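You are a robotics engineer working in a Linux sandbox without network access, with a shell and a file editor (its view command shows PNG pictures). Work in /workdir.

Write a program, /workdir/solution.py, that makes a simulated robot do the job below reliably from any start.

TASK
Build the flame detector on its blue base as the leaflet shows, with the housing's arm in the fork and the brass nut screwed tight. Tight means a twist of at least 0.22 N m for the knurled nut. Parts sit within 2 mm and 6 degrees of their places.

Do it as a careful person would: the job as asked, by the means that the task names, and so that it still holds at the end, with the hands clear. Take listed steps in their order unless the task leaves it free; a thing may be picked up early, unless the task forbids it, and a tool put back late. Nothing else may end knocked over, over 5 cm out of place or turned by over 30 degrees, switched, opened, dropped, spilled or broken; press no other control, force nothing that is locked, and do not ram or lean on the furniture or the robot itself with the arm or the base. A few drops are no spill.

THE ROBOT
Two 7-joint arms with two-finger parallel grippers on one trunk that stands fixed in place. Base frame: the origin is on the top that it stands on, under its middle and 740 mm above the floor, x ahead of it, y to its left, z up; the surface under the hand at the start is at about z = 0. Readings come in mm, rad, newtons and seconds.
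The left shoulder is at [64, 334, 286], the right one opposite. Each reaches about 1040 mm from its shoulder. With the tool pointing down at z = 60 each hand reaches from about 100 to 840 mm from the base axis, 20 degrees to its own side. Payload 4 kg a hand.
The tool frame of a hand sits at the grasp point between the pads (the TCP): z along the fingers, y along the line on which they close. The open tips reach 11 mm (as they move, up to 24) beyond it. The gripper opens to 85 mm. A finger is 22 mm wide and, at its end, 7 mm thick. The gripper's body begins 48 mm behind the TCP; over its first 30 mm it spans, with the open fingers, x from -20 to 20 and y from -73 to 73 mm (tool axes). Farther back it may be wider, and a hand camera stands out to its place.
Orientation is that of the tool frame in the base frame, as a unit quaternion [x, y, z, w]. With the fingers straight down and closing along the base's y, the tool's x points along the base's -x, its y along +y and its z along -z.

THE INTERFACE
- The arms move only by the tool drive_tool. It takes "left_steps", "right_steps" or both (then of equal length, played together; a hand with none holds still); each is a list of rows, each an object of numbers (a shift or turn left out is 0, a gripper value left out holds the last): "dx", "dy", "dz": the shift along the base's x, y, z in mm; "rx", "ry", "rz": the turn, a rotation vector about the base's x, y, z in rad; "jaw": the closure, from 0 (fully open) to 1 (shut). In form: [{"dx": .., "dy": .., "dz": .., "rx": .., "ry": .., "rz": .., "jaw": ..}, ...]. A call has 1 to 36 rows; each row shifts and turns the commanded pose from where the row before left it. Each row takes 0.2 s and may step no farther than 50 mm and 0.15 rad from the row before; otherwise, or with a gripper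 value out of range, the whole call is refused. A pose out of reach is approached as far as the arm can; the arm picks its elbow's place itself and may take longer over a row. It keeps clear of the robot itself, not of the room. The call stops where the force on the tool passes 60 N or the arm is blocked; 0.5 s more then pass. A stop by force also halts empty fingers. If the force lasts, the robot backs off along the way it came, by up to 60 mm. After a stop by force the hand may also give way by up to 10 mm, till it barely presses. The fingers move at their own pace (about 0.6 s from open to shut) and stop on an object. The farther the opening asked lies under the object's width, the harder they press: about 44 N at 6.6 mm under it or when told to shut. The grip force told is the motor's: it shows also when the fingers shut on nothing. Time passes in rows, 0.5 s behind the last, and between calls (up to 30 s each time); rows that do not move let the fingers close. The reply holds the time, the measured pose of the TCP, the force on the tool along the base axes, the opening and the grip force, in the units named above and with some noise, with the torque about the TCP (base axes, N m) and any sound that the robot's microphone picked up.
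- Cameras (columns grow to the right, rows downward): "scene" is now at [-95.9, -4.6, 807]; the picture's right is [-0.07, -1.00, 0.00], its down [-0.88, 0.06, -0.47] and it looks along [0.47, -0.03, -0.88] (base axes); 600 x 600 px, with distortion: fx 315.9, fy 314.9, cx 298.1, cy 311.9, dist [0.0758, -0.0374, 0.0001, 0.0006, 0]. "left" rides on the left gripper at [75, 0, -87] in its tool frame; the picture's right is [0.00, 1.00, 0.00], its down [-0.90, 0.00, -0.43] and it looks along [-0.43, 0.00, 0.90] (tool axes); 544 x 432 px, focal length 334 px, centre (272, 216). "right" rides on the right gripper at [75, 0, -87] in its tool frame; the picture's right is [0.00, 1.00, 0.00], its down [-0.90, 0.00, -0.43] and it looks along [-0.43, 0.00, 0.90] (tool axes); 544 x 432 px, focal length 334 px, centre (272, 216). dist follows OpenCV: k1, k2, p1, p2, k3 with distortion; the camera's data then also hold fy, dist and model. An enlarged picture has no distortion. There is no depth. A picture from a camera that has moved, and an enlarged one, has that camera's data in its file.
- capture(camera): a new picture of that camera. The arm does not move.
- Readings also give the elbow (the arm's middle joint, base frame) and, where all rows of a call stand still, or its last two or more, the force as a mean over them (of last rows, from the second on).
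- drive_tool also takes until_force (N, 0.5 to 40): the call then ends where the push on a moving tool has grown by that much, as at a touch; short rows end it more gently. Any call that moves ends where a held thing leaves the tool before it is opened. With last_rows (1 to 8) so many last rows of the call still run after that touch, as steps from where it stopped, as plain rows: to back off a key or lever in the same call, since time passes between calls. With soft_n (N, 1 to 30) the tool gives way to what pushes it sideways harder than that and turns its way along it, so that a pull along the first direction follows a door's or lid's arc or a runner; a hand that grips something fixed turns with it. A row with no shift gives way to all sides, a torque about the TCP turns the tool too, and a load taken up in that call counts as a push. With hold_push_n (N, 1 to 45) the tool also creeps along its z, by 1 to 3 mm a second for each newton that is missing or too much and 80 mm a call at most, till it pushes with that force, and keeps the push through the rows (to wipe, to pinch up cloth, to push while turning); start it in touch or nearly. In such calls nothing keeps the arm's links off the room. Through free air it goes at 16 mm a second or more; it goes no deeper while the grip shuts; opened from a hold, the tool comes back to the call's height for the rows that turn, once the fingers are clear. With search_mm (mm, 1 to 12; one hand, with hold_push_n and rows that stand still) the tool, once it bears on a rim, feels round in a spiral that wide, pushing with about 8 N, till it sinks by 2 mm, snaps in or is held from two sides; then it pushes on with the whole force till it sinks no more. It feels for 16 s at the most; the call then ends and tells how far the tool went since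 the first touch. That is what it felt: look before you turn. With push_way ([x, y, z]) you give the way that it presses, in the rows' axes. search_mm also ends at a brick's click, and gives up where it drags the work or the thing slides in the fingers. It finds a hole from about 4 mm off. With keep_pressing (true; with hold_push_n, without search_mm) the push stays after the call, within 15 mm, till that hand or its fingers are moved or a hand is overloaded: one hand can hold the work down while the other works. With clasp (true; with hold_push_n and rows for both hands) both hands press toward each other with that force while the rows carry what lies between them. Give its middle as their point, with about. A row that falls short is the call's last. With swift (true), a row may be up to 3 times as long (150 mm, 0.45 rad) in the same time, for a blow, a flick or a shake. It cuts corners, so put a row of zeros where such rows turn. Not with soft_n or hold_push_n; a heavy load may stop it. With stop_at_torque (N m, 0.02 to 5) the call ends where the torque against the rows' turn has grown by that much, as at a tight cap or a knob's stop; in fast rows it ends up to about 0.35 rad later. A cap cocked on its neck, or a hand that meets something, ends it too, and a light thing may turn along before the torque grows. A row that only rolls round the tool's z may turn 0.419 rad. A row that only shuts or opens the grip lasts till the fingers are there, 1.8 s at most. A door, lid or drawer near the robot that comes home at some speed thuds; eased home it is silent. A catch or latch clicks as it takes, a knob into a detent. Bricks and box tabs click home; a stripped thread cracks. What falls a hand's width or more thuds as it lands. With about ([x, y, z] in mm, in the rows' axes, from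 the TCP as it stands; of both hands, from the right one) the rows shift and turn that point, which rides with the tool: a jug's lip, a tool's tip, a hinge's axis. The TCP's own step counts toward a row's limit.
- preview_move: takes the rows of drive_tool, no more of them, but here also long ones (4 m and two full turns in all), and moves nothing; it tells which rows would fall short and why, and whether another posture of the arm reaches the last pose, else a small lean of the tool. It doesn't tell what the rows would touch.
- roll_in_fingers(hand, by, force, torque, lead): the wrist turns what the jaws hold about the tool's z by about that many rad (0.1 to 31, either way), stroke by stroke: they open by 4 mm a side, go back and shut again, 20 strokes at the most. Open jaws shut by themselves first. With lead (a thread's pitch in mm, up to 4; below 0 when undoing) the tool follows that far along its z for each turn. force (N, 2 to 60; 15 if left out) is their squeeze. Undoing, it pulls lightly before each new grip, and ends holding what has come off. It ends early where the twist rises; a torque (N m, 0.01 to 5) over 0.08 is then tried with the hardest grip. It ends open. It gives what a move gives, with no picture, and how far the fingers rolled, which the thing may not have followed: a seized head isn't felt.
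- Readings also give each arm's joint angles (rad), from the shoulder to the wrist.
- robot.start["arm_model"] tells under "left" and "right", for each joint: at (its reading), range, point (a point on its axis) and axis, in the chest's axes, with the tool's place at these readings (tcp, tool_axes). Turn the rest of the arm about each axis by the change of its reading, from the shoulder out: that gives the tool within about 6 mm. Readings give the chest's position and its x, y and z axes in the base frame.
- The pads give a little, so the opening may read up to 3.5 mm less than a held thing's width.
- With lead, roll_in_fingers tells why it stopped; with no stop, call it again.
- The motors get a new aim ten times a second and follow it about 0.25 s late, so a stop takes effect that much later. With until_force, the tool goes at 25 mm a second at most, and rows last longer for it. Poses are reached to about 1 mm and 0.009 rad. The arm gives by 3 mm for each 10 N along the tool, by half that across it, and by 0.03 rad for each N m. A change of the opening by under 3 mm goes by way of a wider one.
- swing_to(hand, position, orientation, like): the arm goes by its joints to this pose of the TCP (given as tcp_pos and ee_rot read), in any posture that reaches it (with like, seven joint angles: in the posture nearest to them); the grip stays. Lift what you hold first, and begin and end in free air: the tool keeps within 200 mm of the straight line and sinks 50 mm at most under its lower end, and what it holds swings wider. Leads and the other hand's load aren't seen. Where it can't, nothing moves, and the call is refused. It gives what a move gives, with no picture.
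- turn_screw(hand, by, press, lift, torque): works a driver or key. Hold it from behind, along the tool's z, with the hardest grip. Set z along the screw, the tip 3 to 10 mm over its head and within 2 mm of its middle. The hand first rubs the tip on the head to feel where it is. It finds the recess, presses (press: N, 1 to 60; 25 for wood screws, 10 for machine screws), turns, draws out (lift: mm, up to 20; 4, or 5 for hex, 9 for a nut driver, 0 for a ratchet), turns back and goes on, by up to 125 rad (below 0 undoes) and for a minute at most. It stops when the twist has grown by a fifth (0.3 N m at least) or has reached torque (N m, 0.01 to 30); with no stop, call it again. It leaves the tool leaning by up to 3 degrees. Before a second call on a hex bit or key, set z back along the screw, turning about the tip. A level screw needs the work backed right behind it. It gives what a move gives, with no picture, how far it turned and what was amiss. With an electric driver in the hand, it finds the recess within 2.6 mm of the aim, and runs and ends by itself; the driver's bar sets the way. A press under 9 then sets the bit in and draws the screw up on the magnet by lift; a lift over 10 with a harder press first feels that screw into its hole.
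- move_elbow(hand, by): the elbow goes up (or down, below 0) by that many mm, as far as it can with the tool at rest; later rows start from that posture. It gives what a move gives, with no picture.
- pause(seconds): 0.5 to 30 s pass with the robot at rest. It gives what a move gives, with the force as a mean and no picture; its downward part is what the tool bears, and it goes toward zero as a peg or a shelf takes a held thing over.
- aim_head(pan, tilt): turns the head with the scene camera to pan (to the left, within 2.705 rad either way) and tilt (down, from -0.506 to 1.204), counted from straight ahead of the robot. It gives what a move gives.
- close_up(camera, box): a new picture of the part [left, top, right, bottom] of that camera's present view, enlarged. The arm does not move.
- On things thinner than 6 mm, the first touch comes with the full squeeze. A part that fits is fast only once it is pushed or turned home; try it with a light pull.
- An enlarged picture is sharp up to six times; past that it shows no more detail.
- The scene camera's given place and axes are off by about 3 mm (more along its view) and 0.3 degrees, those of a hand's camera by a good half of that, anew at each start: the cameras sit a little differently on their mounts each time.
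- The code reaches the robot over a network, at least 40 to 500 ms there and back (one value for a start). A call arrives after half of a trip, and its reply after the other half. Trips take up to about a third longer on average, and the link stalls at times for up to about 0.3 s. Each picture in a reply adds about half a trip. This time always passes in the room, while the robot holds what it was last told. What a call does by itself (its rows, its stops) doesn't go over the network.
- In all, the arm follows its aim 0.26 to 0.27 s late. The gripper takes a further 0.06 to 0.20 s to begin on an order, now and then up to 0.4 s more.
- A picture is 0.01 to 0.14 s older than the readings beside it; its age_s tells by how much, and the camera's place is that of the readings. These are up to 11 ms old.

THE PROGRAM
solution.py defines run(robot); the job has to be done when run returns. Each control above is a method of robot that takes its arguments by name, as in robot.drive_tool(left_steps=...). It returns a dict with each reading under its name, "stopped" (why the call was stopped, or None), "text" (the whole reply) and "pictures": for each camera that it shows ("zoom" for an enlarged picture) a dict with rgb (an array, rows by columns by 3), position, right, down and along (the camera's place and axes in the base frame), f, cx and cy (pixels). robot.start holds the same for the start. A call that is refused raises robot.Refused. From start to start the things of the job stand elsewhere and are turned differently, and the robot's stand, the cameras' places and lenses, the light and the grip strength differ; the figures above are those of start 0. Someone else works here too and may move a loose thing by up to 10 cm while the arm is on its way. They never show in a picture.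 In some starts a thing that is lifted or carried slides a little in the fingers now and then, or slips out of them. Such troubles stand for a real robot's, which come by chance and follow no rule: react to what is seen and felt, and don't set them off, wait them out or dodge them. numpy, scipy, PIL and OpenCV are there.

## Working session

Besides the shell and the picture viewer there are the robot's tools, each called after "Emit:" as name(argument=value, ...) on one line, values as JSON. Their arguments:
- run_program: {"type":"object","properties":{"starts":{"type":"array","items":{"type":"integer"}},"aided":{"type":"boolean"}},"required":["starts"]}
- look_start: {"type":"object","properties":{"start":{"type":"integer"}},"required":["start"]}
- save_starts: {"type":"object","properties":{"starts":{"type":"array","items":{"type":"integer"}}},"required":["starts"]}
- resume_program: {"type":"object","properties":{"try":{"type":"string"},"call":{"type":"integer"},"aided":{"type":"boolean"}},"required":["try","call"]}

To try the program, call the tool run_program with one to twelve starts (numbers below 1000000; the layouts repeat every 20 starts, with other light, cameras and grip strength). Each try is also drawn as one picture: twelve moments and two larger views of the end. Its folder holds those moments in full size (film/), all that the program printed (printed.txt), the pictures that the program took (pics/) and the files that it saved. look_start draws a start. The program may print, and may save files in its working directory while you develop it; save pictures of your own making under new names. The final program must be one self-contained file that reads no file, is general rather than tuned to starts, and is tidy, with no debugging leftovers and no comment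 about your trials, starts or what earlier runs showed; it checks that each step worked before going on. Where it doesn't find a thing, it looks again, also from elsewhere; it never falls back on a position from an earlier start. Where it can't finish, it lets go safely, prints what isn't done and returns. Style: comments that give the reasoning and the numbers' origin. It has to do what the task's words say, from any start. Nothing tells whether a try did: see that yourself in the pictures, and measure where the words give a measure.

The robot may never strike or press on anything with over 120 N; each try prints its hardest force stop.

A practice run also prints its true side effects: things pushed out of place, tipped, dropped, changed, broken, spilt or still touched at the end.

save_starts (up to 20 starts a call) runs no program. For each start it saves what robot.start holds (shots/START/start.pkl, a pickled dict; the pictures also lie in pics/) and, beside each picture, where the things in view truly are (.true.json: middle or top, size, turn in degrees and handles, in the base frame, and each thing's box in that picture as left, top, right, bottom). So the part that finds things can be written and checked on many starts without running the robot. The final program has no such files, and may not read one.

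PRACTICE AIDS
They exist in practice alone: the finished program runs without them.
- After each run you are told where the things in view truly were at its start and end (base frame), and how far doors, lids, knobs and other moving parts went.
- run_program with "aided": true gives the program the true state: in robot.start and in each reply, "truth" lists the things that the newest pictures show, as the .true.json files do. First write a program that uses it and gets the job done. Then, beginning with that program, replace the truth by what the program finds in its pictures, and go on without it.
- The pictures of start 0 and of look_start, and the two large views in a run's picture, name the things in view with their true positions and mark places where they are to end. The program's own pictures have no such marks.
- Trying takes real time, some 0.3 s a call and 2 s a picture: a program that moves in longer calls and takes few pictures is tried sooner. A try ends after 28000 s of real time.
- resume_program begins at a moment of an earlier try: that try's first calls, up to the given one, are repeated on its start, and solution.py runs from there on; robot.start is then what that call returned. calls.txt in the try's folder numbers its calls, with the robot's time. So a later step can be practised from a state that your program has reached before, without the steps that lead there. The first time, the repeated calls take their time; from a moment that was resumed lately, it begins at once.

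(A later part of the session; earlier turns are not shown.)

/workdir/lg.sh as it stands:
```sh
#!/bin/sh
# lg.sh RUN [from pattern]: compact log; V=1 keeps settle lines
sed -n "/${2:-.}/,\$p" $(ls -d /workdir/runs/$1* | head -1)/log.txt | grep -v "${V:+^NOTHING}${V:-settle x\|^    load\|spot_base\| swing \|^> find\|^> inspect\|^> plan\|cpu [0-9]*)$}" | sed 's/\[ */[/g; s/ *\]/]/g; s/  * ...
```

```bash
cd /workdir; ./ev.sh 022 | cut -c1-1700
```

```text
== /workdir/runs/022_start53
survey | jet: r0/0 | housing: r0/0 stop@#83 stop@#84 | ring: r0/0 | tube: l0/0 | ring: l0/0 v43:chec0.03/0.3 !!check insulator ring is no longer where it was seen; survey | ring: r0/0 | chimney: l0/0 | nut: l0/0 v67:aim_0.56/1.2 screw r16.7 r2.49 r0.03 calls 301 cpu 80.046958019
== /workdir/runs/022_start54
survey | jet: l0/0 | housing: r0/0 | ring: l0/0 | tube: r0/0 | ring: l0/0 | chimney: l0/0 v51:chec0.04/1.2 !!check castle chimney is no longer where it was seen; survey | chimney: l0/0 | nut: r0/12 v66:aim_0.48/2.5 screw r17.9 r1.22 r0.03 calls 285 cpu 70.30152278
== /workdir/runs/022_start55
survey | jet: l0/0 | housing: l0/0 | ring: r0/0 | tube: none l90/12 set_down stop@#160 | tube: r45/57 | ring: l0/0 | chimney: l0/0 | nut: l0/0 v70:aim_0.40/1.6 !!aim_at base is not where it was; set_down stop@#291 survey | nut: r0/0 v73:chec0.04/0.1 !!check knurled nut is no longer where it was seen; survey | nut: r10/10 v79:aim_0.41/1.5 !!aim_at base is not where it was; set_down survey | nut: r0/0 v85:aim_0.47/1.8 stop@#412 screw r15.7 r3.80 r0.01 calls 434 cpu 92.615200063
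== /workdir/runs/022_start56
survey | jet: l0/0 stop@#51 | housing: l0/0 v15:chec0.01/0.3 !!check housing is no longer where it was seen; survey | housing: l0/0 | ring: l0/0 | tube: l0/0 !!check_load collector tube is not in fingers; stop@#155 survey | tube: l0/0 !!check_load collector tube is not in fingers; stop@#187 survey | tube: l0/0 | ring: l0/0 | chimney: l0/19 stop@#287 | nut: l0/0 screw r17.1 r2.05 r0.01 calls 335 cpu 115.850836021
== /workdir/runs/022_start63
survey | jet: r0/0 | housing: l0/0 | ring: r0/0 SAB drop 3.6094610174176687 !!insert sabotage drop; survey | ring: find_strayed v31:insp0.33/2.3 | tube: r0/0 stop@#177 stop@#178 v42:insp0.82/10.6 | tube: find_strayed v43:insp0.82/10.5 r0/2 stop@#210 | ring: l0/0 | chimney: l0/0 SAB drop 3.156884013421709 !!insert sabotage drop; survey !!survey blue base is not in sight; survey | chimney: find_strayed | nut: r0/13 v80:aim_0.56/0.2 screw r15.1 r3.80 r0.01 calls 355 cpu 95.53553038
== /workdir/runs/022_start65
survey | jet: l0/0 SAB drop 2.4401944182969384 !!insert sabotage drop; survey | jet: find_strayed v11:insp0.21/0.7 none l90/0 set_down stop@#87 | jet: !!find flame jet is not where it was seen; survey | jet: find_strayed v24:insp0.23/2.5 l32/59 | housing: r0/0 | ring: r0/0 SAB drop 3.3640810930512397 !!insert sabotage drop; survey | ring: find_strayed v48:insp0.26/0.6 l0/0 F9@#268 v56:insp0.24/2.8 press stop@#279 v58:insp0.16/0.6 | ring: find_strayed v59:insp0.18/1.7 none none press stop@#292 | ring: find_strayed v64:insp0.16/0.2 none none press stop@#303 | ring: find_strayed v69:insp0.16/0.9 none none press stop@#314 | ring: find_strayed v74:insp0.17/0.9 none none press stop@#326 | ring: find_strayed v79:insp0.17/0.4 none none press stop@#337 | ring: find_strayed v84:insp0.17/0.5 none none press stop@#348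 | ring: find_strayed v89:insp0.17/0.4 none none press stop@#360 | ring: find_strayed v94:insp0.17/0.5 none none press stop@#371 | ring: find_strayed v99:insp0.16/1.6 none none press stop@#382 | ring: find_strayed v104:insp0.15/1.8 none none press stop@#393 | ring: find_strayed v109:insp0.11/0.7 none none press stop@#405 stop@#406 calls 410 cpu 464.35239794
```

```bash
cd /workdir && W=160 ./lg.sh 022_start55 "> build housing" | grep -v "^ [a-z ]* 0\.[0-9][0-9] [0-9]* \[" | head -40; grep "aim_at housing" runs/022_start55/log.txt | cut -c1-100
```

```text
> build housing
 recognise v13 housing sh 0.71 sc 186 [370.9 227.8 0.5] t0.2 h-178 tilt 0
 grip ('left', '[0 0 54.8] t0.0 h176', 'world', '[370.8 227.8 54.8] t0.0 h-2') cpu 0.0
> pick left housing 
 v14 check housing sh 0.70 sc 183 [371 227.9 0.7] t0.2 h-178 moved [0.1 0 0.7]
 #68 t109 l n7 uf5 -> [370 226.8 54.1] t0.4 h-2 err [-0.9 -1.1 -0.8] F [0.3 0.2 -0.3] op 42.3 gf 0 
 v15 check housing sh 0.73 sc 190 [371 227.8 0.4] t0.1 h-175 moved [0.1 -0 0.2]
 #71 t112 l n1 -> [371.2 227.9 54.5] t0.3 h-2 err [0.3 0 -0.4] F [1 0.4 0.1] op 32.7 gf 29 
 v16 held sh 0.65 [371.5 229.4 30.] t0.1 h-175 moved [0.6 1.2 -0.1]
> insert left housing
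 v17 held sh 0.65 [298.5 -71.9 107.9] t3.6 h103 moved [-1.3 -1.2 -0.6]
 v18 held sh 0.64 [303.6 -71.2 107.3] t0.5 h62 moved [-0.2 -0.1 -0.3]
 v19 held sh 0.74 [301.8 -71.2 105.9] t0.4 h100 moved [0.5 0.4 -0.1]
 v20 aim_at base sh 0.80 [302.1 -71.1 -0.3] t0.0 h102 moved [0.2 -0.3 -0.1]
 #86 t127 l n6 uf6 -> [303.2 -73 111.1] t3.6 h-44 err [-0.4 -0.7 -0.5] F [0.5 0.2 -1.9] op 31.7 gf 27 
 #90 t132 l n12 uf8 -> [304.8 -72.3 95.4] t4.0 h-43 err [1.2 0 1.6] F [-0.9 -0.8 4.1] op 31.7 gf 27 
 #91 t134 l n1 -> [304.7 -72.3 95.3] t4.0 h-43 err [1.1 0 1.5] F [-0.3 0.2 0.1] op 41.2 gf 0 
 v21 inspect housing sh 0.70 sc 188 [302.6 -70.7 40.5] t0.3 h100 moved [0.5 0.5 0.8]
 (false test)
 v22 inspect ring sh 0.37 sc 4 [304.5 -71.9 69.8] t2.1 h102 moved [1 -0.2 -2.3]
> build insulator ring
> calibrate right
 v26 calibrate base sh 0.76 sc 573 [303.4 -72.5 -0.] t0.0 h102 moved [0.5 0.1 -0.]
 fix [0.1 1.1 -4.8] [-1.3 1.2 0.6] [303.4 -72.5 -0.] t0.0 h102
 recognise v27 insulator ring sh 0.57 sc 65 [428.6 -328.3 0.5] t0.4 h68 tilt 0
 grip ('right', '[0 0 26.] t0.0 h26', 'world', '[428.5 -328.5 26.1] t0.0 h94') cpu 2.9
> pick right insulator ring 
 v28 check ring sh 0.79 sc 120 [428.5 -328.5 0.2] t0.2 h68 moved [0 0 0.1]
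 #115 t170 r n3 uf5 -> [429.1 -329.7 25.4] t0.3 h94 err [0.7 -1.2 -0.7] F [0.4 -0.4 0.1] op 31.9 gf 0 
 v29 check ring sh 0.83 sc 131 [428.4 -328.5 0.4] t0.1 h68 moved [-0.1 -0 0.3]
 #120 t174 r n1 -> [428.3 -328 25.5] t0.3 h94 err [-0.1 0.5 -0.6] F [-0.2 0.2 0.5] op 22.8 gf 23 
 v30 held sh 0.83 [428 -329.2 30.3] t0.3 h68 moved [0.5 -0 -0.1]
> insert right insulator ring
 v31 held sh 0.75 [305 -70.6 129.4] t0.2 h72 moved [-0.2 0.1 0.1]
 v32 aim_at housing sh 0.61 [303.7 -71.6 40.] t0.0 h100 moved [0.3 0.9 0.1]
 #130 t184 r n4 uf6 -> [302.3 -70.9 117.7] t0.4 h98 err [-1.1 0.4 0.1] F [-0.1 -0.2 -0.1] op 22.8 gf 23 
 #134 t188 r n4 uf8 -> [303.2 -71.1 113.6] t0.4 h98 err [-0.2 0.2 0.8] F [-0.2 0.3 2.5] op 22.8 gf 23 
 #136 t190 r n1 -> [303.2 -71.1 113.5] t0.4 h98 err [-0.2 0.2 -0.1] F [-0.2 -0.6 -0.2] op 32.9 gf 0 
 v33 inspect ring sh 0.72 sc 55 [303.5 -71.7 72.] t0.3 h102 moved [0 -0.2 -0.3]
 (false test)
   v32 aim_at housing sh 0.61 [303.7 -71.6  40. ] t0.0 h100 moved [0.3 0.9 0.1]
   v44 aim_at housing sh 0.70 [303.6 -70.7  39.7] t0.0 h101 moved [-0.1  0.9 -0.3]
   v52 aim_at housing sh 0.65 [302.8 -70.4  40. ] t0.0 h102 moved [-0.8  0.3  0.1]
   v61 aim_at housing sh 0.65 [302.6 -70.2  40. ] t0.0 h100 moved [-0.3 -0.5  0.1]
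   v70 aim_at housing sh 0.40 [301.9 -71.1  40. ] t0.0 h103 moved [-0.7 -1.6  0. ]
   v79 aim_at housing sh 0.41 [303.1 -72.3  40. ] t0.0 h102 moved [ 1.  -1.5  0. ]
   v85 aim_at housing sh 0.47 [303.9 -72.1  40. ] t0.0 h100 moved [ 1.8 -1.4 -0. ]
```

```bash
cd /workdir && ls && wc -l src/*.py && cat mk.sh && ls runs/022_start55 | head -30
```

```text
all_truth.txt
dev
ev.sh
lg.sh
m.png
m2.png
m_scene.png
mk.sh
o1.txt
o2.txt
pics
runs
shots
solution.py
src
src_018
start0
  198 src/p1_shapes.py
  125 src/p2_models.py
  191 src/p3_hand.py
  379 src/p4_vision.py
  117 src/p5_survey.py
  203 src/p6_plan.py
  560 src/p7_job.py
 1773 total
#!/bin/sh
# mk.sh [tail files]: builds solution.py from src/ (and development tails)
cd /workdir; cat src/p*.py "$@" > solution.py; python3 -c "import ast;ast.parse(open('solution.py').read())"
calls.txt
film
film.png
log.txt
pics
printed.txt
solution.py
v001.jpg
v002.jpg
v003.jpg
v004.jpg
v005.jpg
v006.jpg
v007.jpg
v008.jpg
v009.jpg
v010.jpg
v011.jpg
v012.jpg
v013.jpg
v014.jpg
v015.jpg
v016.jpg
v017.jpg
v018.jpg
v019.jpg
v020.jpg
v021.jpg
v022.jpg
v023.jpg
```

```bash
cd /workdir && cat src/p1_shapes.py src/p2_models.py src/p3_hand.py
```

```text
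"""Builds the flame detector: jet, housing, ring, tube, ring, chimney and nut, in the leaflet's order.

Every part is found by matching the edges of a 3D model to the pictures: roughly in a survey by the
head camera, then exactly with a hand camera. The steel parts mirror the mat, so edges are used
rather than colour. Lengths are in mm, angles in rad, and poses are 4 x 4 matrices.
"""
import itertools
from collections import namedtuple
from contextlib import suppress
from functools import cached_property, lru_cache

import cv2
import numpy as np
from numpy.lib.stride_tricks import sliding_window_view
from scipy.spatial import cKDTree
from scipy.spatial.transform import Rotation

UP = np.array([0., 0., 1.])


# ---------------------------------------------------------------- poses

def pose(R=np.eye(3), p=(0, 0, 0)):
    T = np.eye(4)
    T[:3, :3], T[:3, 3] = R, p
    return T


def shift(x=0., y=0., z=0.):
    return pose(p=(x, y, z))


def turn(vector):
    return cv2.Rodrigues(np.asarray(vector, float))[0]


def spin(angle):
    return pose(turn((0, 0, angle)))


def rotvec(R):
    return Rotation.from_matrix(R[:3, :3]).as_rotvec()


def inv(T):
    return pose(T[:3, :3].T, -T[:3, :3].T @ T[:3, 3])


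def apply(T, points):
    return np.asarray(points, float) @ T[:3, :3].T + T[:3, 3]


def nudge(x):
    """The pose of a small shift x[:3] and turn x[3:]."""
    return pose(turn(x[3:]), x[:3])


def unit(v):
    return v / np.maximum(np.linalg.norm(v, axis=-1, keepdims=True), 1e-12)


def angle(a, b):
    return float(np.arccos(np.clip(unit(a) @ unit(b), -1, 1)))


def swing(a, b):
    """The shortest turn that takes direction a to direction b."""
    axis = np.cross(a, b)
    if np.linalg.norm(axis) < 1e-9:
        axis = np.cross(a, (1, 0, 0) if abs(a[0]) < .9 else (0, 1, 0))
    return turn(unit(axis) * angle(a, b))


def tilt(T):
    return angle(T[:3, 2], UP)


def heading(v):
    return float(np.arctan2(v[1], v[0]))


def wrap(a):
    return (a + np.pi) % (2 * np.pi) - np.pi


def around(count):
    return np.arange(count) * 2 * np.pi / count


# ---------------------------------------------------------------- solids

def line(a, b, gap):
    """Points about gap apart on the line from a to b, and its direction at each."""
    a, b = np.asarray(a, float), np.asarray(b, float)
    n = max(1, round(np.linalg.norm(b - a) / gap))
    return a + np.outer((np.arange(n) + .5) / n, b - a), np.tile(unit(b - a), (n, 1))


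class Round:
    """A turned solid: its profile runs anticlockwise through (radius, height); soft corners show no edge."""

    def __init__(self, profile, at=np.eye(4), soft=()):
        self.profile, self.at, self.soft = np.array(profile, float), at, soft
        self.z0 = self.profile[:, 1].min()
        # A raster of the profile in 0.1 mm cells, shrunk by one so that grazing rays pass.
        cells = np.round((self.profile - (0, self.z0)) * 10).astype(np.int32) + (0, 1)
        solid = np.zeros(cells.max(0)[::-1] + 2, np.uint8)
        self.solid = cv2.erode(cv2.fillPoly(solid, [cells], 1), np.ones((3, 3), np.uint8)) > 0
        r, z1 = self.profile.max(0)
        self.box = np.array([(-r, -r, self.z0), (r, r, z1)])

    def holds(self, P):
        r = np.minimum(np.hypot(P[..., 0], P[..., 1]) * 10 + .5, self.solid.shape[1] - 1)
        z = np.clip((P[..., 2] - self.z0) * 10 + 1.5, 0, self.solid.shape[0] - 1)
        return self.solid[z.astype(int), r.astype(int)]

    def edges(self, eye, gap):
        for i, ((r, z), (r2, z2)) in enumerate(zip(self.profile, np.roll(self.profile, -1, 0))):
            if r > 0 and i not in self.soft:
                a = around(max(8, int(2 * np.pi * r / gap)))
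                c, s = np.cos(a), np.sin(a)
                yield np.c_[r * c, r * s, z + 0 * a], np.c_[-s, c, 0 * a]
            if z2 - z > 1.4:  # an outer wall, longer than a chamfer: its two outlines, where the sight grazes it
                k = (r + (r2 - r) / (z2 - z) * (eye[2] - z)) / max(np.hypot(*eye[:2]), 1e-6)
                for a in heading(eye) + np.arccos(k) * np.array([-1, 1]) if abs(k) < .98 else ():
                    c, s = np.cos(a), np.sin(a)
                    yield line((r * c, r * s, z), (r2 * c, r2 * s, z2), gap)

    def skin(self, gap):
        rims = [line((*a, 0), (*b, 0), gap)[0][:, :2] for a, b in zip(self.profile, np.roll(self.profile, -1, 0))]
        return np.array([(r * np.cos(a), r * np.sin(a), z) for r, z in np.vstack([self.profile, *rims])
                         for a in around(max(1, int(2 * np.pi * r / gap) + 1))])


class Prism:
    """A solid with a convex, anticlockwise outline between two heights."""

    def __init__(self, corners, z0, z1, at=np.eye(4)):
        self.corners, self.at = np.array(corners, float), at
        side = np.roll(self.corners, -1, 0) - self.corners
        self.normals = unit(np.c_[side[:, 1], -side[:, 0]])
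        self.reach = (self.normals * self.corners).sum(1)
        self.box = np.array([(*self.corners.min(0), z0), (*self.corners.max(0), z1)])

    def holds(self, P):
        inside = (P[..., 2] > self.box[0, 2] + .1) & (P[..., 2] < self.box[1, 2] - .1)
        return inside & (P[..., :2] @ self.normals.T < self.reach - .1).all(-1)

    def edges(self, eye, gap):
        z0, z1 = self.box[:, 2]
        for a, b in zip(self.corners, np.roll(self.corners, -1, 0)):
            yield line((*a, z0), (*b, z0), gap)
            yield line((*a, z1), (*b, z1), gap)
            if z1 - z0 > 1:
                yield line((*a, z0), (*a, z1), gap)

    def skin(self, gap):
        axes = [np.linspace(a, b, int((b - a) / gap) + 2) for a, b in self.box.T]
        P, middle = np.stack(np.meshgrid(*axes), -1).reshape(-1, 3), self.box[:, :2].mean(0)
        P = P[(P[:, None] == self.box).any((1, 2))]  # the faces of its bounding box, which are then drawn in
        beyond = ((P[:, :2] - middle) @ self.normals.T / (self.reach - self.normals @ middle)).max(1, keepdims=True)
        return np.c_[middle + (P[:, :2] - middle) / np.maximum(beyond, 1), P[:, 2]]


def block(x0, x1, y0, y1, z0, z1, at=np.eye(4)):
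    return Prism([(x0, y0), (x1, y0), (x1, y1), (x0, y1)], z0, z1, at)


def placed(solids, T):
    """Solids with their poses, when the thing that they make up stands at T."""
    return [(solid, T @ solid.at) for solid in solids]


def unhidden(P, eye, things):
    """Which of the points P can be seen from eye past the placed solids."""
    seen = np.ones(len(P), bool)
    for solid, T in things:
        start = apply(inv(T), P)
        way = unit(apply(inv(T), eye) - start) + 1e-9
        # Only the stretch of each ray inside the solid's bounding box is probed, finest at its start.
        cuts = (solid.box[:, None] - start) / way
        near, far = np.maximum(cuts.min(0).max(1), .45), cuts.max(0).min(1)
        i = np.flatnonzero(seen & (far > near))
        steps = near[i, None] + (far - near)[i, None] * np.linspace(.03, .99, 28) ** 1.6
        seen[i] = ~solid.holds(start[i, None] + way[i, None] * steps[..., None]).any(1)
    return seen


def outline(things, eye, gap, screens=()):
    """Points on the edges of the placed solids that eye sees, and the edges' directions there."""
    P, D = [], []
    for solid, T in things:
        for p, d in solid.edges(apply(inv(T), eye), gap):
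            P.append(apply(T, p))
            D.append(d @ T[:3, :3].T)
    P, D = np.vstack(P), np.vstack(D)
    seen = unhidden(P, eye, [*things, *screens])
    return P[seen], D[seen]


# ---------------------------------------------------------------- the things, as measured in close-ups

class Part:
    """A part's model: z runs along its axis, from the end that goes down."""

    def __init__(self, name, turned, details=(), folds=0, coarse=None, gap=3.5):
        self.name, self.solids = name, [*turned, *details]
        self.coarse = coarse or turned  # a stand-in that looks the same at every spin
        self.folds = folds  # how often it repeats in a turn about its axis; 0 if the spin does not show
        self.skin = np.vstack([apply(s.at, s.skin(gap)) for s in self.solids])
        self.height = self.skin[:, 2].max()
        self.middle = np.array([0, 0, self.height / 2])
        self.reach = np.linalg.norm(self.skin - self.middle, axis=1).max()
        self.plain = Part(name, self.coarse, gap=gap) if details else self


def rod(radius, z0, z1, at=np.eye(4)):
    return Round([(0, z0), (radius, z0), (radius, z1), (0, z1)], at)


PLATE_TOP = 14.
BASE = Part('base', [
    Round([(0, 25.6), (26.9, 25.6), (26.9, 39), (26.1, 40), (11, 40), (11, 47.5), (9.5, 49), (4.9, 49), (4, 48), (4, 20),
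           (0, 20)])], [
    block(-69.8, 69.8, -54.7, 54.7, 2, PLATE_TOP), block(-27.7, 27.7, -27.7, 27.7, PLATE_TOP, 25.6),
    block(-50.2, 50.2, -50.2, -36, PLATE_TOP, 14.15),  # the label
    *[Round([(0, PLATE_TOP), (2.95, PLATE_TOP), (2.95, 64), (1.15, 65.7), (0, 65.7)], shift(40, y)) for y in (-8.8, 8.8)],  # the fork
    *[Round([(1.5, PLATE_TOP), (3.2, PLATE_TOP), (3.2, 15.3), (1.5, 15.3)], shift(x, y), soft=(0, 1))
      for x in (-58, 58) for y in (-43, 43)]], folds=1)
JET_ENDS = [Round([(0, 0), (3.1, 0), (3.6, .6), (3.6, 13.8), (0, 13.8)]),
            Round([(0, 23.5), (2.92, 23.5), (2.92, 27.9), (1.08, 34.4), (0, 34.4)], soft=(2,))]
JET = Part('flame jet', JET_ENDS, [Prism([(6.88 * np.cos(a), 6.88 * np.sin(a)) for a in around(6) + np.pi / 6], 13.8, 23.5)],
           folds=6, coarse=[*JET_ENDS, rod(6.5, 13.8, 23.5)])
HOUSING = Part('housing', [
    Round([(12.5, 0), (16.2, 0), (17, .9), (17, 29.2), (16.55, 30), (16.55, 48.6), (15.5, 50), (12.9, 50), (11.95, 49),
           (11.95, 32.5), (7, 32.5), (7, 28.6), (11.55, 28.6), (11.55, 1)], soft=(1, 4, 5))], [
    Round([(0, 16.2), (4.95, 16.2), (4.95, 49.5), (2.8, 49.5), (2.8, 57.5), (0, 57.5)],
          pose(turn((0, np.pi / 2, 0)), (0, 0, 17)), soft=(1,))], folds=1)
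RING = Part('insulator ring', [
    Round([(7.3, 0), (10.7, 0), (11.5, .8), (11.5, 7.2), (10.7, 8), (7.3, 8), (6.47, 7.2), (6.47, .8)])])
OVER = pose(np.diag([1., -1., -1.]), (0, 0, RING.height))  # turns a ring over
TUBE = Part('collector tube', [
    Round([(4.05, 0), (5.2, 0), (5.94, .8), (5.94, 12.1), (10.93, 12.1), (10.93, 13.8), (5.94, 13.8), (5.94, 35.1),
           (5.2, 36), (4.05, 36)])])
CHIMNEY = Part('castle chimney', [
    Round([(6.6, 0), (14.92, 0), (14.92, 2.7), (10.95, 2.7), (10.95, 23.1), (10.2, 24), (6.6, 24)])],
    [block(7.1, 9.9, -2.9, 2.9, 24, 29, spin(a)) for a in around(4)], folds=4)
NUT = Part('knurled nut', [
    Round([(17.2, 0), (20.3, 0), (21.15, .8), (21.15, 14.2), (20, 15), (11.75, 15), (11.75, 11.8), (17.2, 11.8)], soft=(1, 3))])

# How each part is held: its width there, the height on its axis of the middle of the grip, and how far the
# finger tips reach past that. They stay just clear of the boss, the housing's step and rim, and the flanges.
HOLDS = {JET: (12, 19.5, 4), HOUSING: (33, 40, 8.5), RING: (23, 5, 3), TUBE: (12, 30, 6.5), CHIMNEY: (22, 14, 8),
         NUT: (42, 8, 5)}

# The leaflet's steps. Heights are those of the part's lower end over the base's underside: seat where it belongs,
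# entry where it first meets its guide, and latest where it is held well enough by that to be let go.
Step = namedtuple('Step', 'part guide seat entry latest')
STEPS = [Step(JET, BASE, 35, 49, 43), Step(HOUSING, BASE, 40, 54, 44), Step(RING, HOUSING, 72.4, 90, 88.6),
         Step(TUBE, HOUSING, 68.3, 81, 77.5), Step(RING, TUBE, 82.1, 104.3, 97), Step(CHIMNEY, TUBE, 90.1, 104.3, 98),
         Step(NUT, CHIMNEY, 86, 107.5, 94)]
RIM = 90.  # the top of the housing
NUT_HOME, LEAD = 81.5, 1.5  # where the nut's lip meets the chimney's flange, and the pitch of its thread
TIGHT = .32  # N m: the 0.22 asked for, and a margin for the wrist's noise of 0.02

# What else stands on the table; each has its front toward -y.
BOARD_TOP = 8.
SLAB = [block(-75, 75, -85, 85, 0, BOARD_TOP), block(-45.4, 45.4, -81.7, -70.5, BOARD_TOP, 8.15)]
SOCKETS = Part('sockets', [Round([(a, BOARD_TOP), (b, BOARD_TOP), (b, z), (a, z)], shift(x, -34.3))
                           for x, a, b, z in ((-38, 4.3, 8, 22), (38.4, 6.4, 10.2, 20.5))])
BOARD = Part('board', SLAB, gap=3)
SOCKET_BOARD = Part('board with sockets', SLAB + SOCKETS.solids, gap=3)
BOXES = [Part('wipes', [block(-60, 60, -57.5, 57.5, 0, 80), rod(24, 80, 80.2)], gap=10),
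         Part('gloves', [block(-65, 65, -60, 60, 0, 70), rod(24, 70, 70.2)], gap=10)]
TISSUE = rod(28, 70, 110).skin(10)  # it sticks out of each box
CABINET = block(-500, 200, 115, 365, 0, 170).skin(25)  # where the table ends, to the left of the wipes
LEAN = pose(turn((1.068, 0, 0)), (0, 0, 2))  # the leaflet leans back by 0.55 mm per mm from its lower edge
LEAFLET = Part('leaflet', [block(-210, 210, 0, 300, -2, 0, LEAN)],
               coarse=[block(x, x + 82, 0, 135, -2, 0, LEAN) for x in np.linspace(-209, 127, 5)], gap=10)

# The robot's trunk: its foot and the bracket on that, the arms' feet, and the pole that leans back to the head.
TRUNK = [rod(48, 0, 45), block(-40, 32, -34, 34, 45, 86), block(-40, 72, -27, 27, 86, 106),
         *[rod(50, 0, 340, shift(60, y)) for y in (-332, 332)]]
BODY = np.vstack([apply(s.at, s.skin(6)) for s in TRUNK[:3]] +
                 [apply(s.at, s.skin(14)) for s in (*TRUNK[3:], rod(18, 100, 700, pose(turn((0, -.13, 0)), (15, 0, 0))))])


def tip_reach(opening):
    """How far the finger tips reach beyond the TCP, as felt by touching the table."""
    return float(np.interp(opening, (0, 12, 23, 34, 42, 60, 85), (23.9, 24.2, 24, 23.2, 22.2, 19, 10.8)))


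def hand_boxes(opening):
    """Boxes (low corner, high corner) round the hand, in the tool frame."""
    w, t = opening / 2, tip_reach(opening)
    finger = [((-11, w, t - 38), (11, w + 7.5, t)),  # pad
              ((-8, w, t - 38), (8, w + 14, t - 7)),  # its backing
              ((-15, w, t - 54), (15, w + 26, t - 38))]  # its joint
    mirrored = [((a[0], -b[1], a[2]), (b[0], -a[1], b[2])) for a, b in finger]
    knuckles = 64 + opening * .11  # 73 when fully open
    return np.array(finger + mirrored + [
        ((-20, -knuckles, -105), (20, knuckles, t - 54)),
        ((-20, -42, -80), (20, 42, -48)),  # palm
        ((-32, -42, -105), (32, 42, -80)), ((-39, -42, -145), (39, 42, -105)),  # gripper body
        ((30, -28, -130), (102, 28, -68)),  # camera
        ((-48, -48, -190), (85, 48, -140)),  # wrist with its bulge
        ((-48, -48, -360), (48, 48, -190))], float)


def lowest(T, boxes):
    """The height of each box's lowest corner, when they are carried at T."""
    return T[2, 3] + (boxes * T[2, :3]).min(1).sum(1)


def clearance(T, boxes, cloud):
    """How far each of the boxes, carried at T, stays from the points of cloud and from the table."""
    gaps = lowest(T, boxes)
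    P = apply(inv(T), cloud).astype(np.float32)
    P = P[((P > boxes[:, 0].min(0) - 30) & (P < boxes[:, 1].max(0) + 30)).all(1)]
    for i, (low, high) in enumerate(boxes if len(P) else ()):
        out = np.maximum(low - P, P - high)
        gaps[i] = min(gaps[i], (np.linalg.norm(np.maximum(out, 0), axis=1) + np.minimum(out.max(1), 0)).min())
    return np.minimum(gaps, 30)


# ---------------------------------------------------------------- arms

DOWN = pose(np.diag([-1., 1., -1.]))  # fingers straight down, the camera on the robot's side


class Trouble(Exception):
    """A step did not work out; the message says what was seen or felt."""


def closure(opening):
    return float(np.clip(1 - opening / 85, 0, 1))


class Hand:
    """One arm with its gripper and camera."""

    def __init__(self, robot, name, state):
        self.robot, self.name, self.state = robot, name, state
        self.side = 1 if name == 'left' else -1
        model = robot.start['arm_model'][name]
        chest = pose(np.array(robot.start['chest axes']).T, robot.start['chest position'])
        self.zero, self.limits = np.array(model['at']), np.array(model['range'])
        self.points, self.axes = apply(chest, model['point']), unit(np.array(model['axis']) @ chest[:3, :3].T)
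        self.tool = chest @ pose(np.array(model['tool_axes']).T, model['tcp'])
        self.aim = self.pose  # rows add to the commanded pose, which the arm follows to about 1 mm
        self.mount = inv(self.pose) @ camera_pose(robot.start['pictures'][name])
        self.fix = None  # the camera's true pose in its given frame, once that has been measured
        self.load = None  # what the fingers hold, as a match in the tool frame
        self.parked = False

    def reading(self, what):
        return self.state[f'{self.name}_{what}']

    @property
    def pose(self):
        return pose(Rotation.from_quat(self.reading('ee_rot')).as_matrix(), self.reading('tcp_pos'))

    @property
    def opening(self):
        return self.reading('opening')

    @property
    def holding(self):
        return self.load is not None and self.reading('gripper_force') > 5 and self.opening > 3

    def call(self, control, **arguments):
        try:
            reply = getattr(self.robot, control)(**arguments)
        except self.robot.Refused as refusal:
            raise Trouble(f'{control} was refused: {refusal}') from None
        self.state.update(reply)
        if reply['stopped'] or control != 'drive_tool' or 'out of reach' in reply['text']:
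            self.aim = self.pose
        return reply

    # -- kinematics

    def forward(self, q):
        T, points, axes = np.eye(4), [], []
        for p, a, by in zip(self.points, self.axes, q - self.zero):
            points.append(apply(T, p))
            axes.append(T[:3, :3] @ a)
            R = turn(a * by)
            T = T @ pose(R, p - R @ p)
        return T @ self.tool, np.array(points), np.array(axes)

    def posture(self, goal):
        """Joint angles for the goal with the elbow straight up, or None if that nears a joint's end."""
        wrist = apply(goal, (0, 0, -310)) - self.points[1]  # the wrist bends 310 mm behind the TCP
        bearing = heading(wrist)
        q = np.array([-self.side * bearing, .3, 0, 1.8, 0, 1., -self.side * wrap(heading(goal[:3, 0]) - bearing)])
        free = [0, 1, 3, 4, 5, 6]
        for _ in range(30):
            T, points, axes = self.forward(q)
            error = np.r_[goal[:3, 3] - T[:3, 3], 300 * rotvec(goal @ inv(T))]
            if np.abs(error).max() < 1:
                q = wrap(q)
                margin = np.minimum(q - self.limits[:, 0], self.limits[:, 1] - q)
                return q if (margin > (.2, .2, .2, .03, .2, .1, .3)).all() else None
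            J = np.r_[np.cross(axes, T[:3, 3] - points).T, 300 * axes.T][:, free]
            step = np.linalg.solve(J.T @ J + 100 * np.eye(6), J.T @ error)
            q[free] += step * min(1, .5 / np.abs(step).max())
        return None

    def roll_to(self, goal):
        """The tool's roll about its own z on the way to goal, round the side that the last joint allows."""
        start = self.aim
        leant = swing(start[:3, 2], goal[:3, 2]) @ start[:3, :3]
        roll = heading((leant.T @ goal[:3, :3])[:, 0])
        q0, q1 = np.array(self.reading('joint angles')), self.posture(goal)
        if q1 is None or abs(q1[6] - q0[6]) < 1.5:
            return roll
        way = [self.forward(q0 + (q1 - q0) * s)[0] for s in np.linspace(0, 1, 13)]
        by_joints = sum(rotvec(inv(a) @ b)[2] for a, b in zip(way, way[1:]))
        return by_joints + wrap(roll - by_joints)

    # -- moving

    def path(self, goal, step=40., start=None, roll=None):
        """Poses on the straight way to goal, one for each row."""
        start, roll = (self.aim, self.roll_to(goal)) if start is None else (start, roll)
        lean = rotvec(swing(start[:3, 2], goal[:3, 2]))
        if roll is None:
            roll = heading(((turn(lean) @ start[:3, :3]).T @ goal[:3, :3])[:, 0])
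        way = goal[:3, 3] - start[:3, 3]
        count = int(max(np.linalg.norm(way) / step, np.hypot(np.linalg.norm(lean), roll) / .14)) + 1
        return [pose(turn(lean * s) @ start[:3, :3] @ turn((0, 0, roll * s)), start[:3, 3] + way * s)
                for s in np.arange(1, count + 1) / count]

    def rows(self, path):
        return [dict(zip(('dx', 'dy', 'dz', 'rx', 'ry', 'rz'), np.r_[b[:3, 3] - a[:3, 3], rotvec(b @ inv(a))].tolist()))
                for a, b in zip([self.aim, *path], path)]

    def can_follow(self, path):
        """Asks the robot, which also knows its own body and the other arm."""
        every = len(path) // 36 + 1
        rows = self.rows(path[(len(path) - 1) % every::every])
        return not rows or 'fall short' not in self.robot.preview_move(**{f'{self.name}_steps': rows})['text']

    def follow(self, path, opening=None, **options):
        """Drives along the path; tells why it was stopped, if it was."""
        for first in range(0, len(path), 36):
            rows = self.rows(path[first:first + 36])
            if opening is not None:
                rows[0]['jaw'] = closure(opening)
            self.aim = path[first:first + 36][-1]
            reply = self.call('drive_tool', **{f'{self.name}_steps': rows}, **options)
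            if reply['stopped']:
                return reply['stopped']
        return None

    def go(self, path, opening=None):
        """Drives along a path on which nothing should stop it."""
        if stop := self.follow(path, opening):
            raise Trouble(f'the {self.name} arm was {stop}')

    def move(self, goal, step=40., **options):
        return self.follow(self.path(goal, step), **options)

    def settle(self, goal, across=.5, along=1.):
        """Moves to goal and corrects till it is that near, sideways and in height.

        The joints stick and then jump by about 1 mm, so a move ends up to 2.5 mm off and a full correction overshoots.
        """
        for attempt in range(9):
            error = self.pose[:3, 3] - goal[:3, 3]
            if attempt or np.abs(self.aim - goal).max() < 1e-6:
                slack = 1 + attempt / 8
                if (np.hypot(*error[:2]) < across * slack and abs(error[2]) < along * slack
                        and np.linalg.norm(rotvec(self.pose @ inv(goal))) < max(.012, .01 * across)):
                    return
                self.aim = pose(self.pose[:3, :3], goal[:3, 3] + .75 * error)
            self.go(self.path(goal, 25))
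        if np.linalg.norm(error) > across + 2.5:
            raise Trouble(f'the {self.name} arm stays {np.linalg.norm(error):.0f} mm short of a pose')

    def feel(self, goal, force, step=2.):
        """Moves to goal in short rows; tells whether a touch of that many newtons stopped it."""
        return bool(self.move(goal, step, until_force=force))

    def jaws(self, opening):
        self.call('drive_tool', **{f'{self.name}_steps': [{'jaw': closure(opening)}]})

    def fingers(self):
        """The fingers as placed solids, for what they hide from the camera."""
        return [(block(*box.T.ravel()), self.pose) for box in hand_boxes(self.opening)[:6]]

    def look(self, point, half):
        """A close-up that reaches half (mm) to each side of the point."""
        fix = np.eye(4) if self.fix is None else self.fix
        picture = self.robot.start['pictures'][self.name]
        size = np.array(picture['rgb'].shape[1::-1])
        q = apply(inv(self.pose @ self.mount @ fix), point)
        reach = np.minimum(picture['f'] * half / max(q[2], 30) * size / size.min(), size / 2)
        middle = np.clip((picture['cx'], picture['cy']) + picture['f'] * q[:2] / max(q[2], 30), reach, size - reach)
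        reply = self.robot.close_up(camera=self.name, box=np.r_[middle - reach, middle + reach].tolist())
        return view_of(reply['pictures']['zoom'], fix)

    def swing_to(self, goal):
        q = self.posture(goal)
        if q is None:
            raise Trouble('a pose is out of reach')
        self.call('swing_to', hand=self.name, position=goal[:3, 3].tolist(), like=q.tolist(),
                  orientation=Rotation.from_matrix(goal[:3, :3]).as_quat().tolist())


def camera_pose(picture):
    u, _, vt = np.linalg.svd(np.array([picture['right'], picture['down'], picture['along']], float).T)
    return pose(u @ vt, picture['position'])
```

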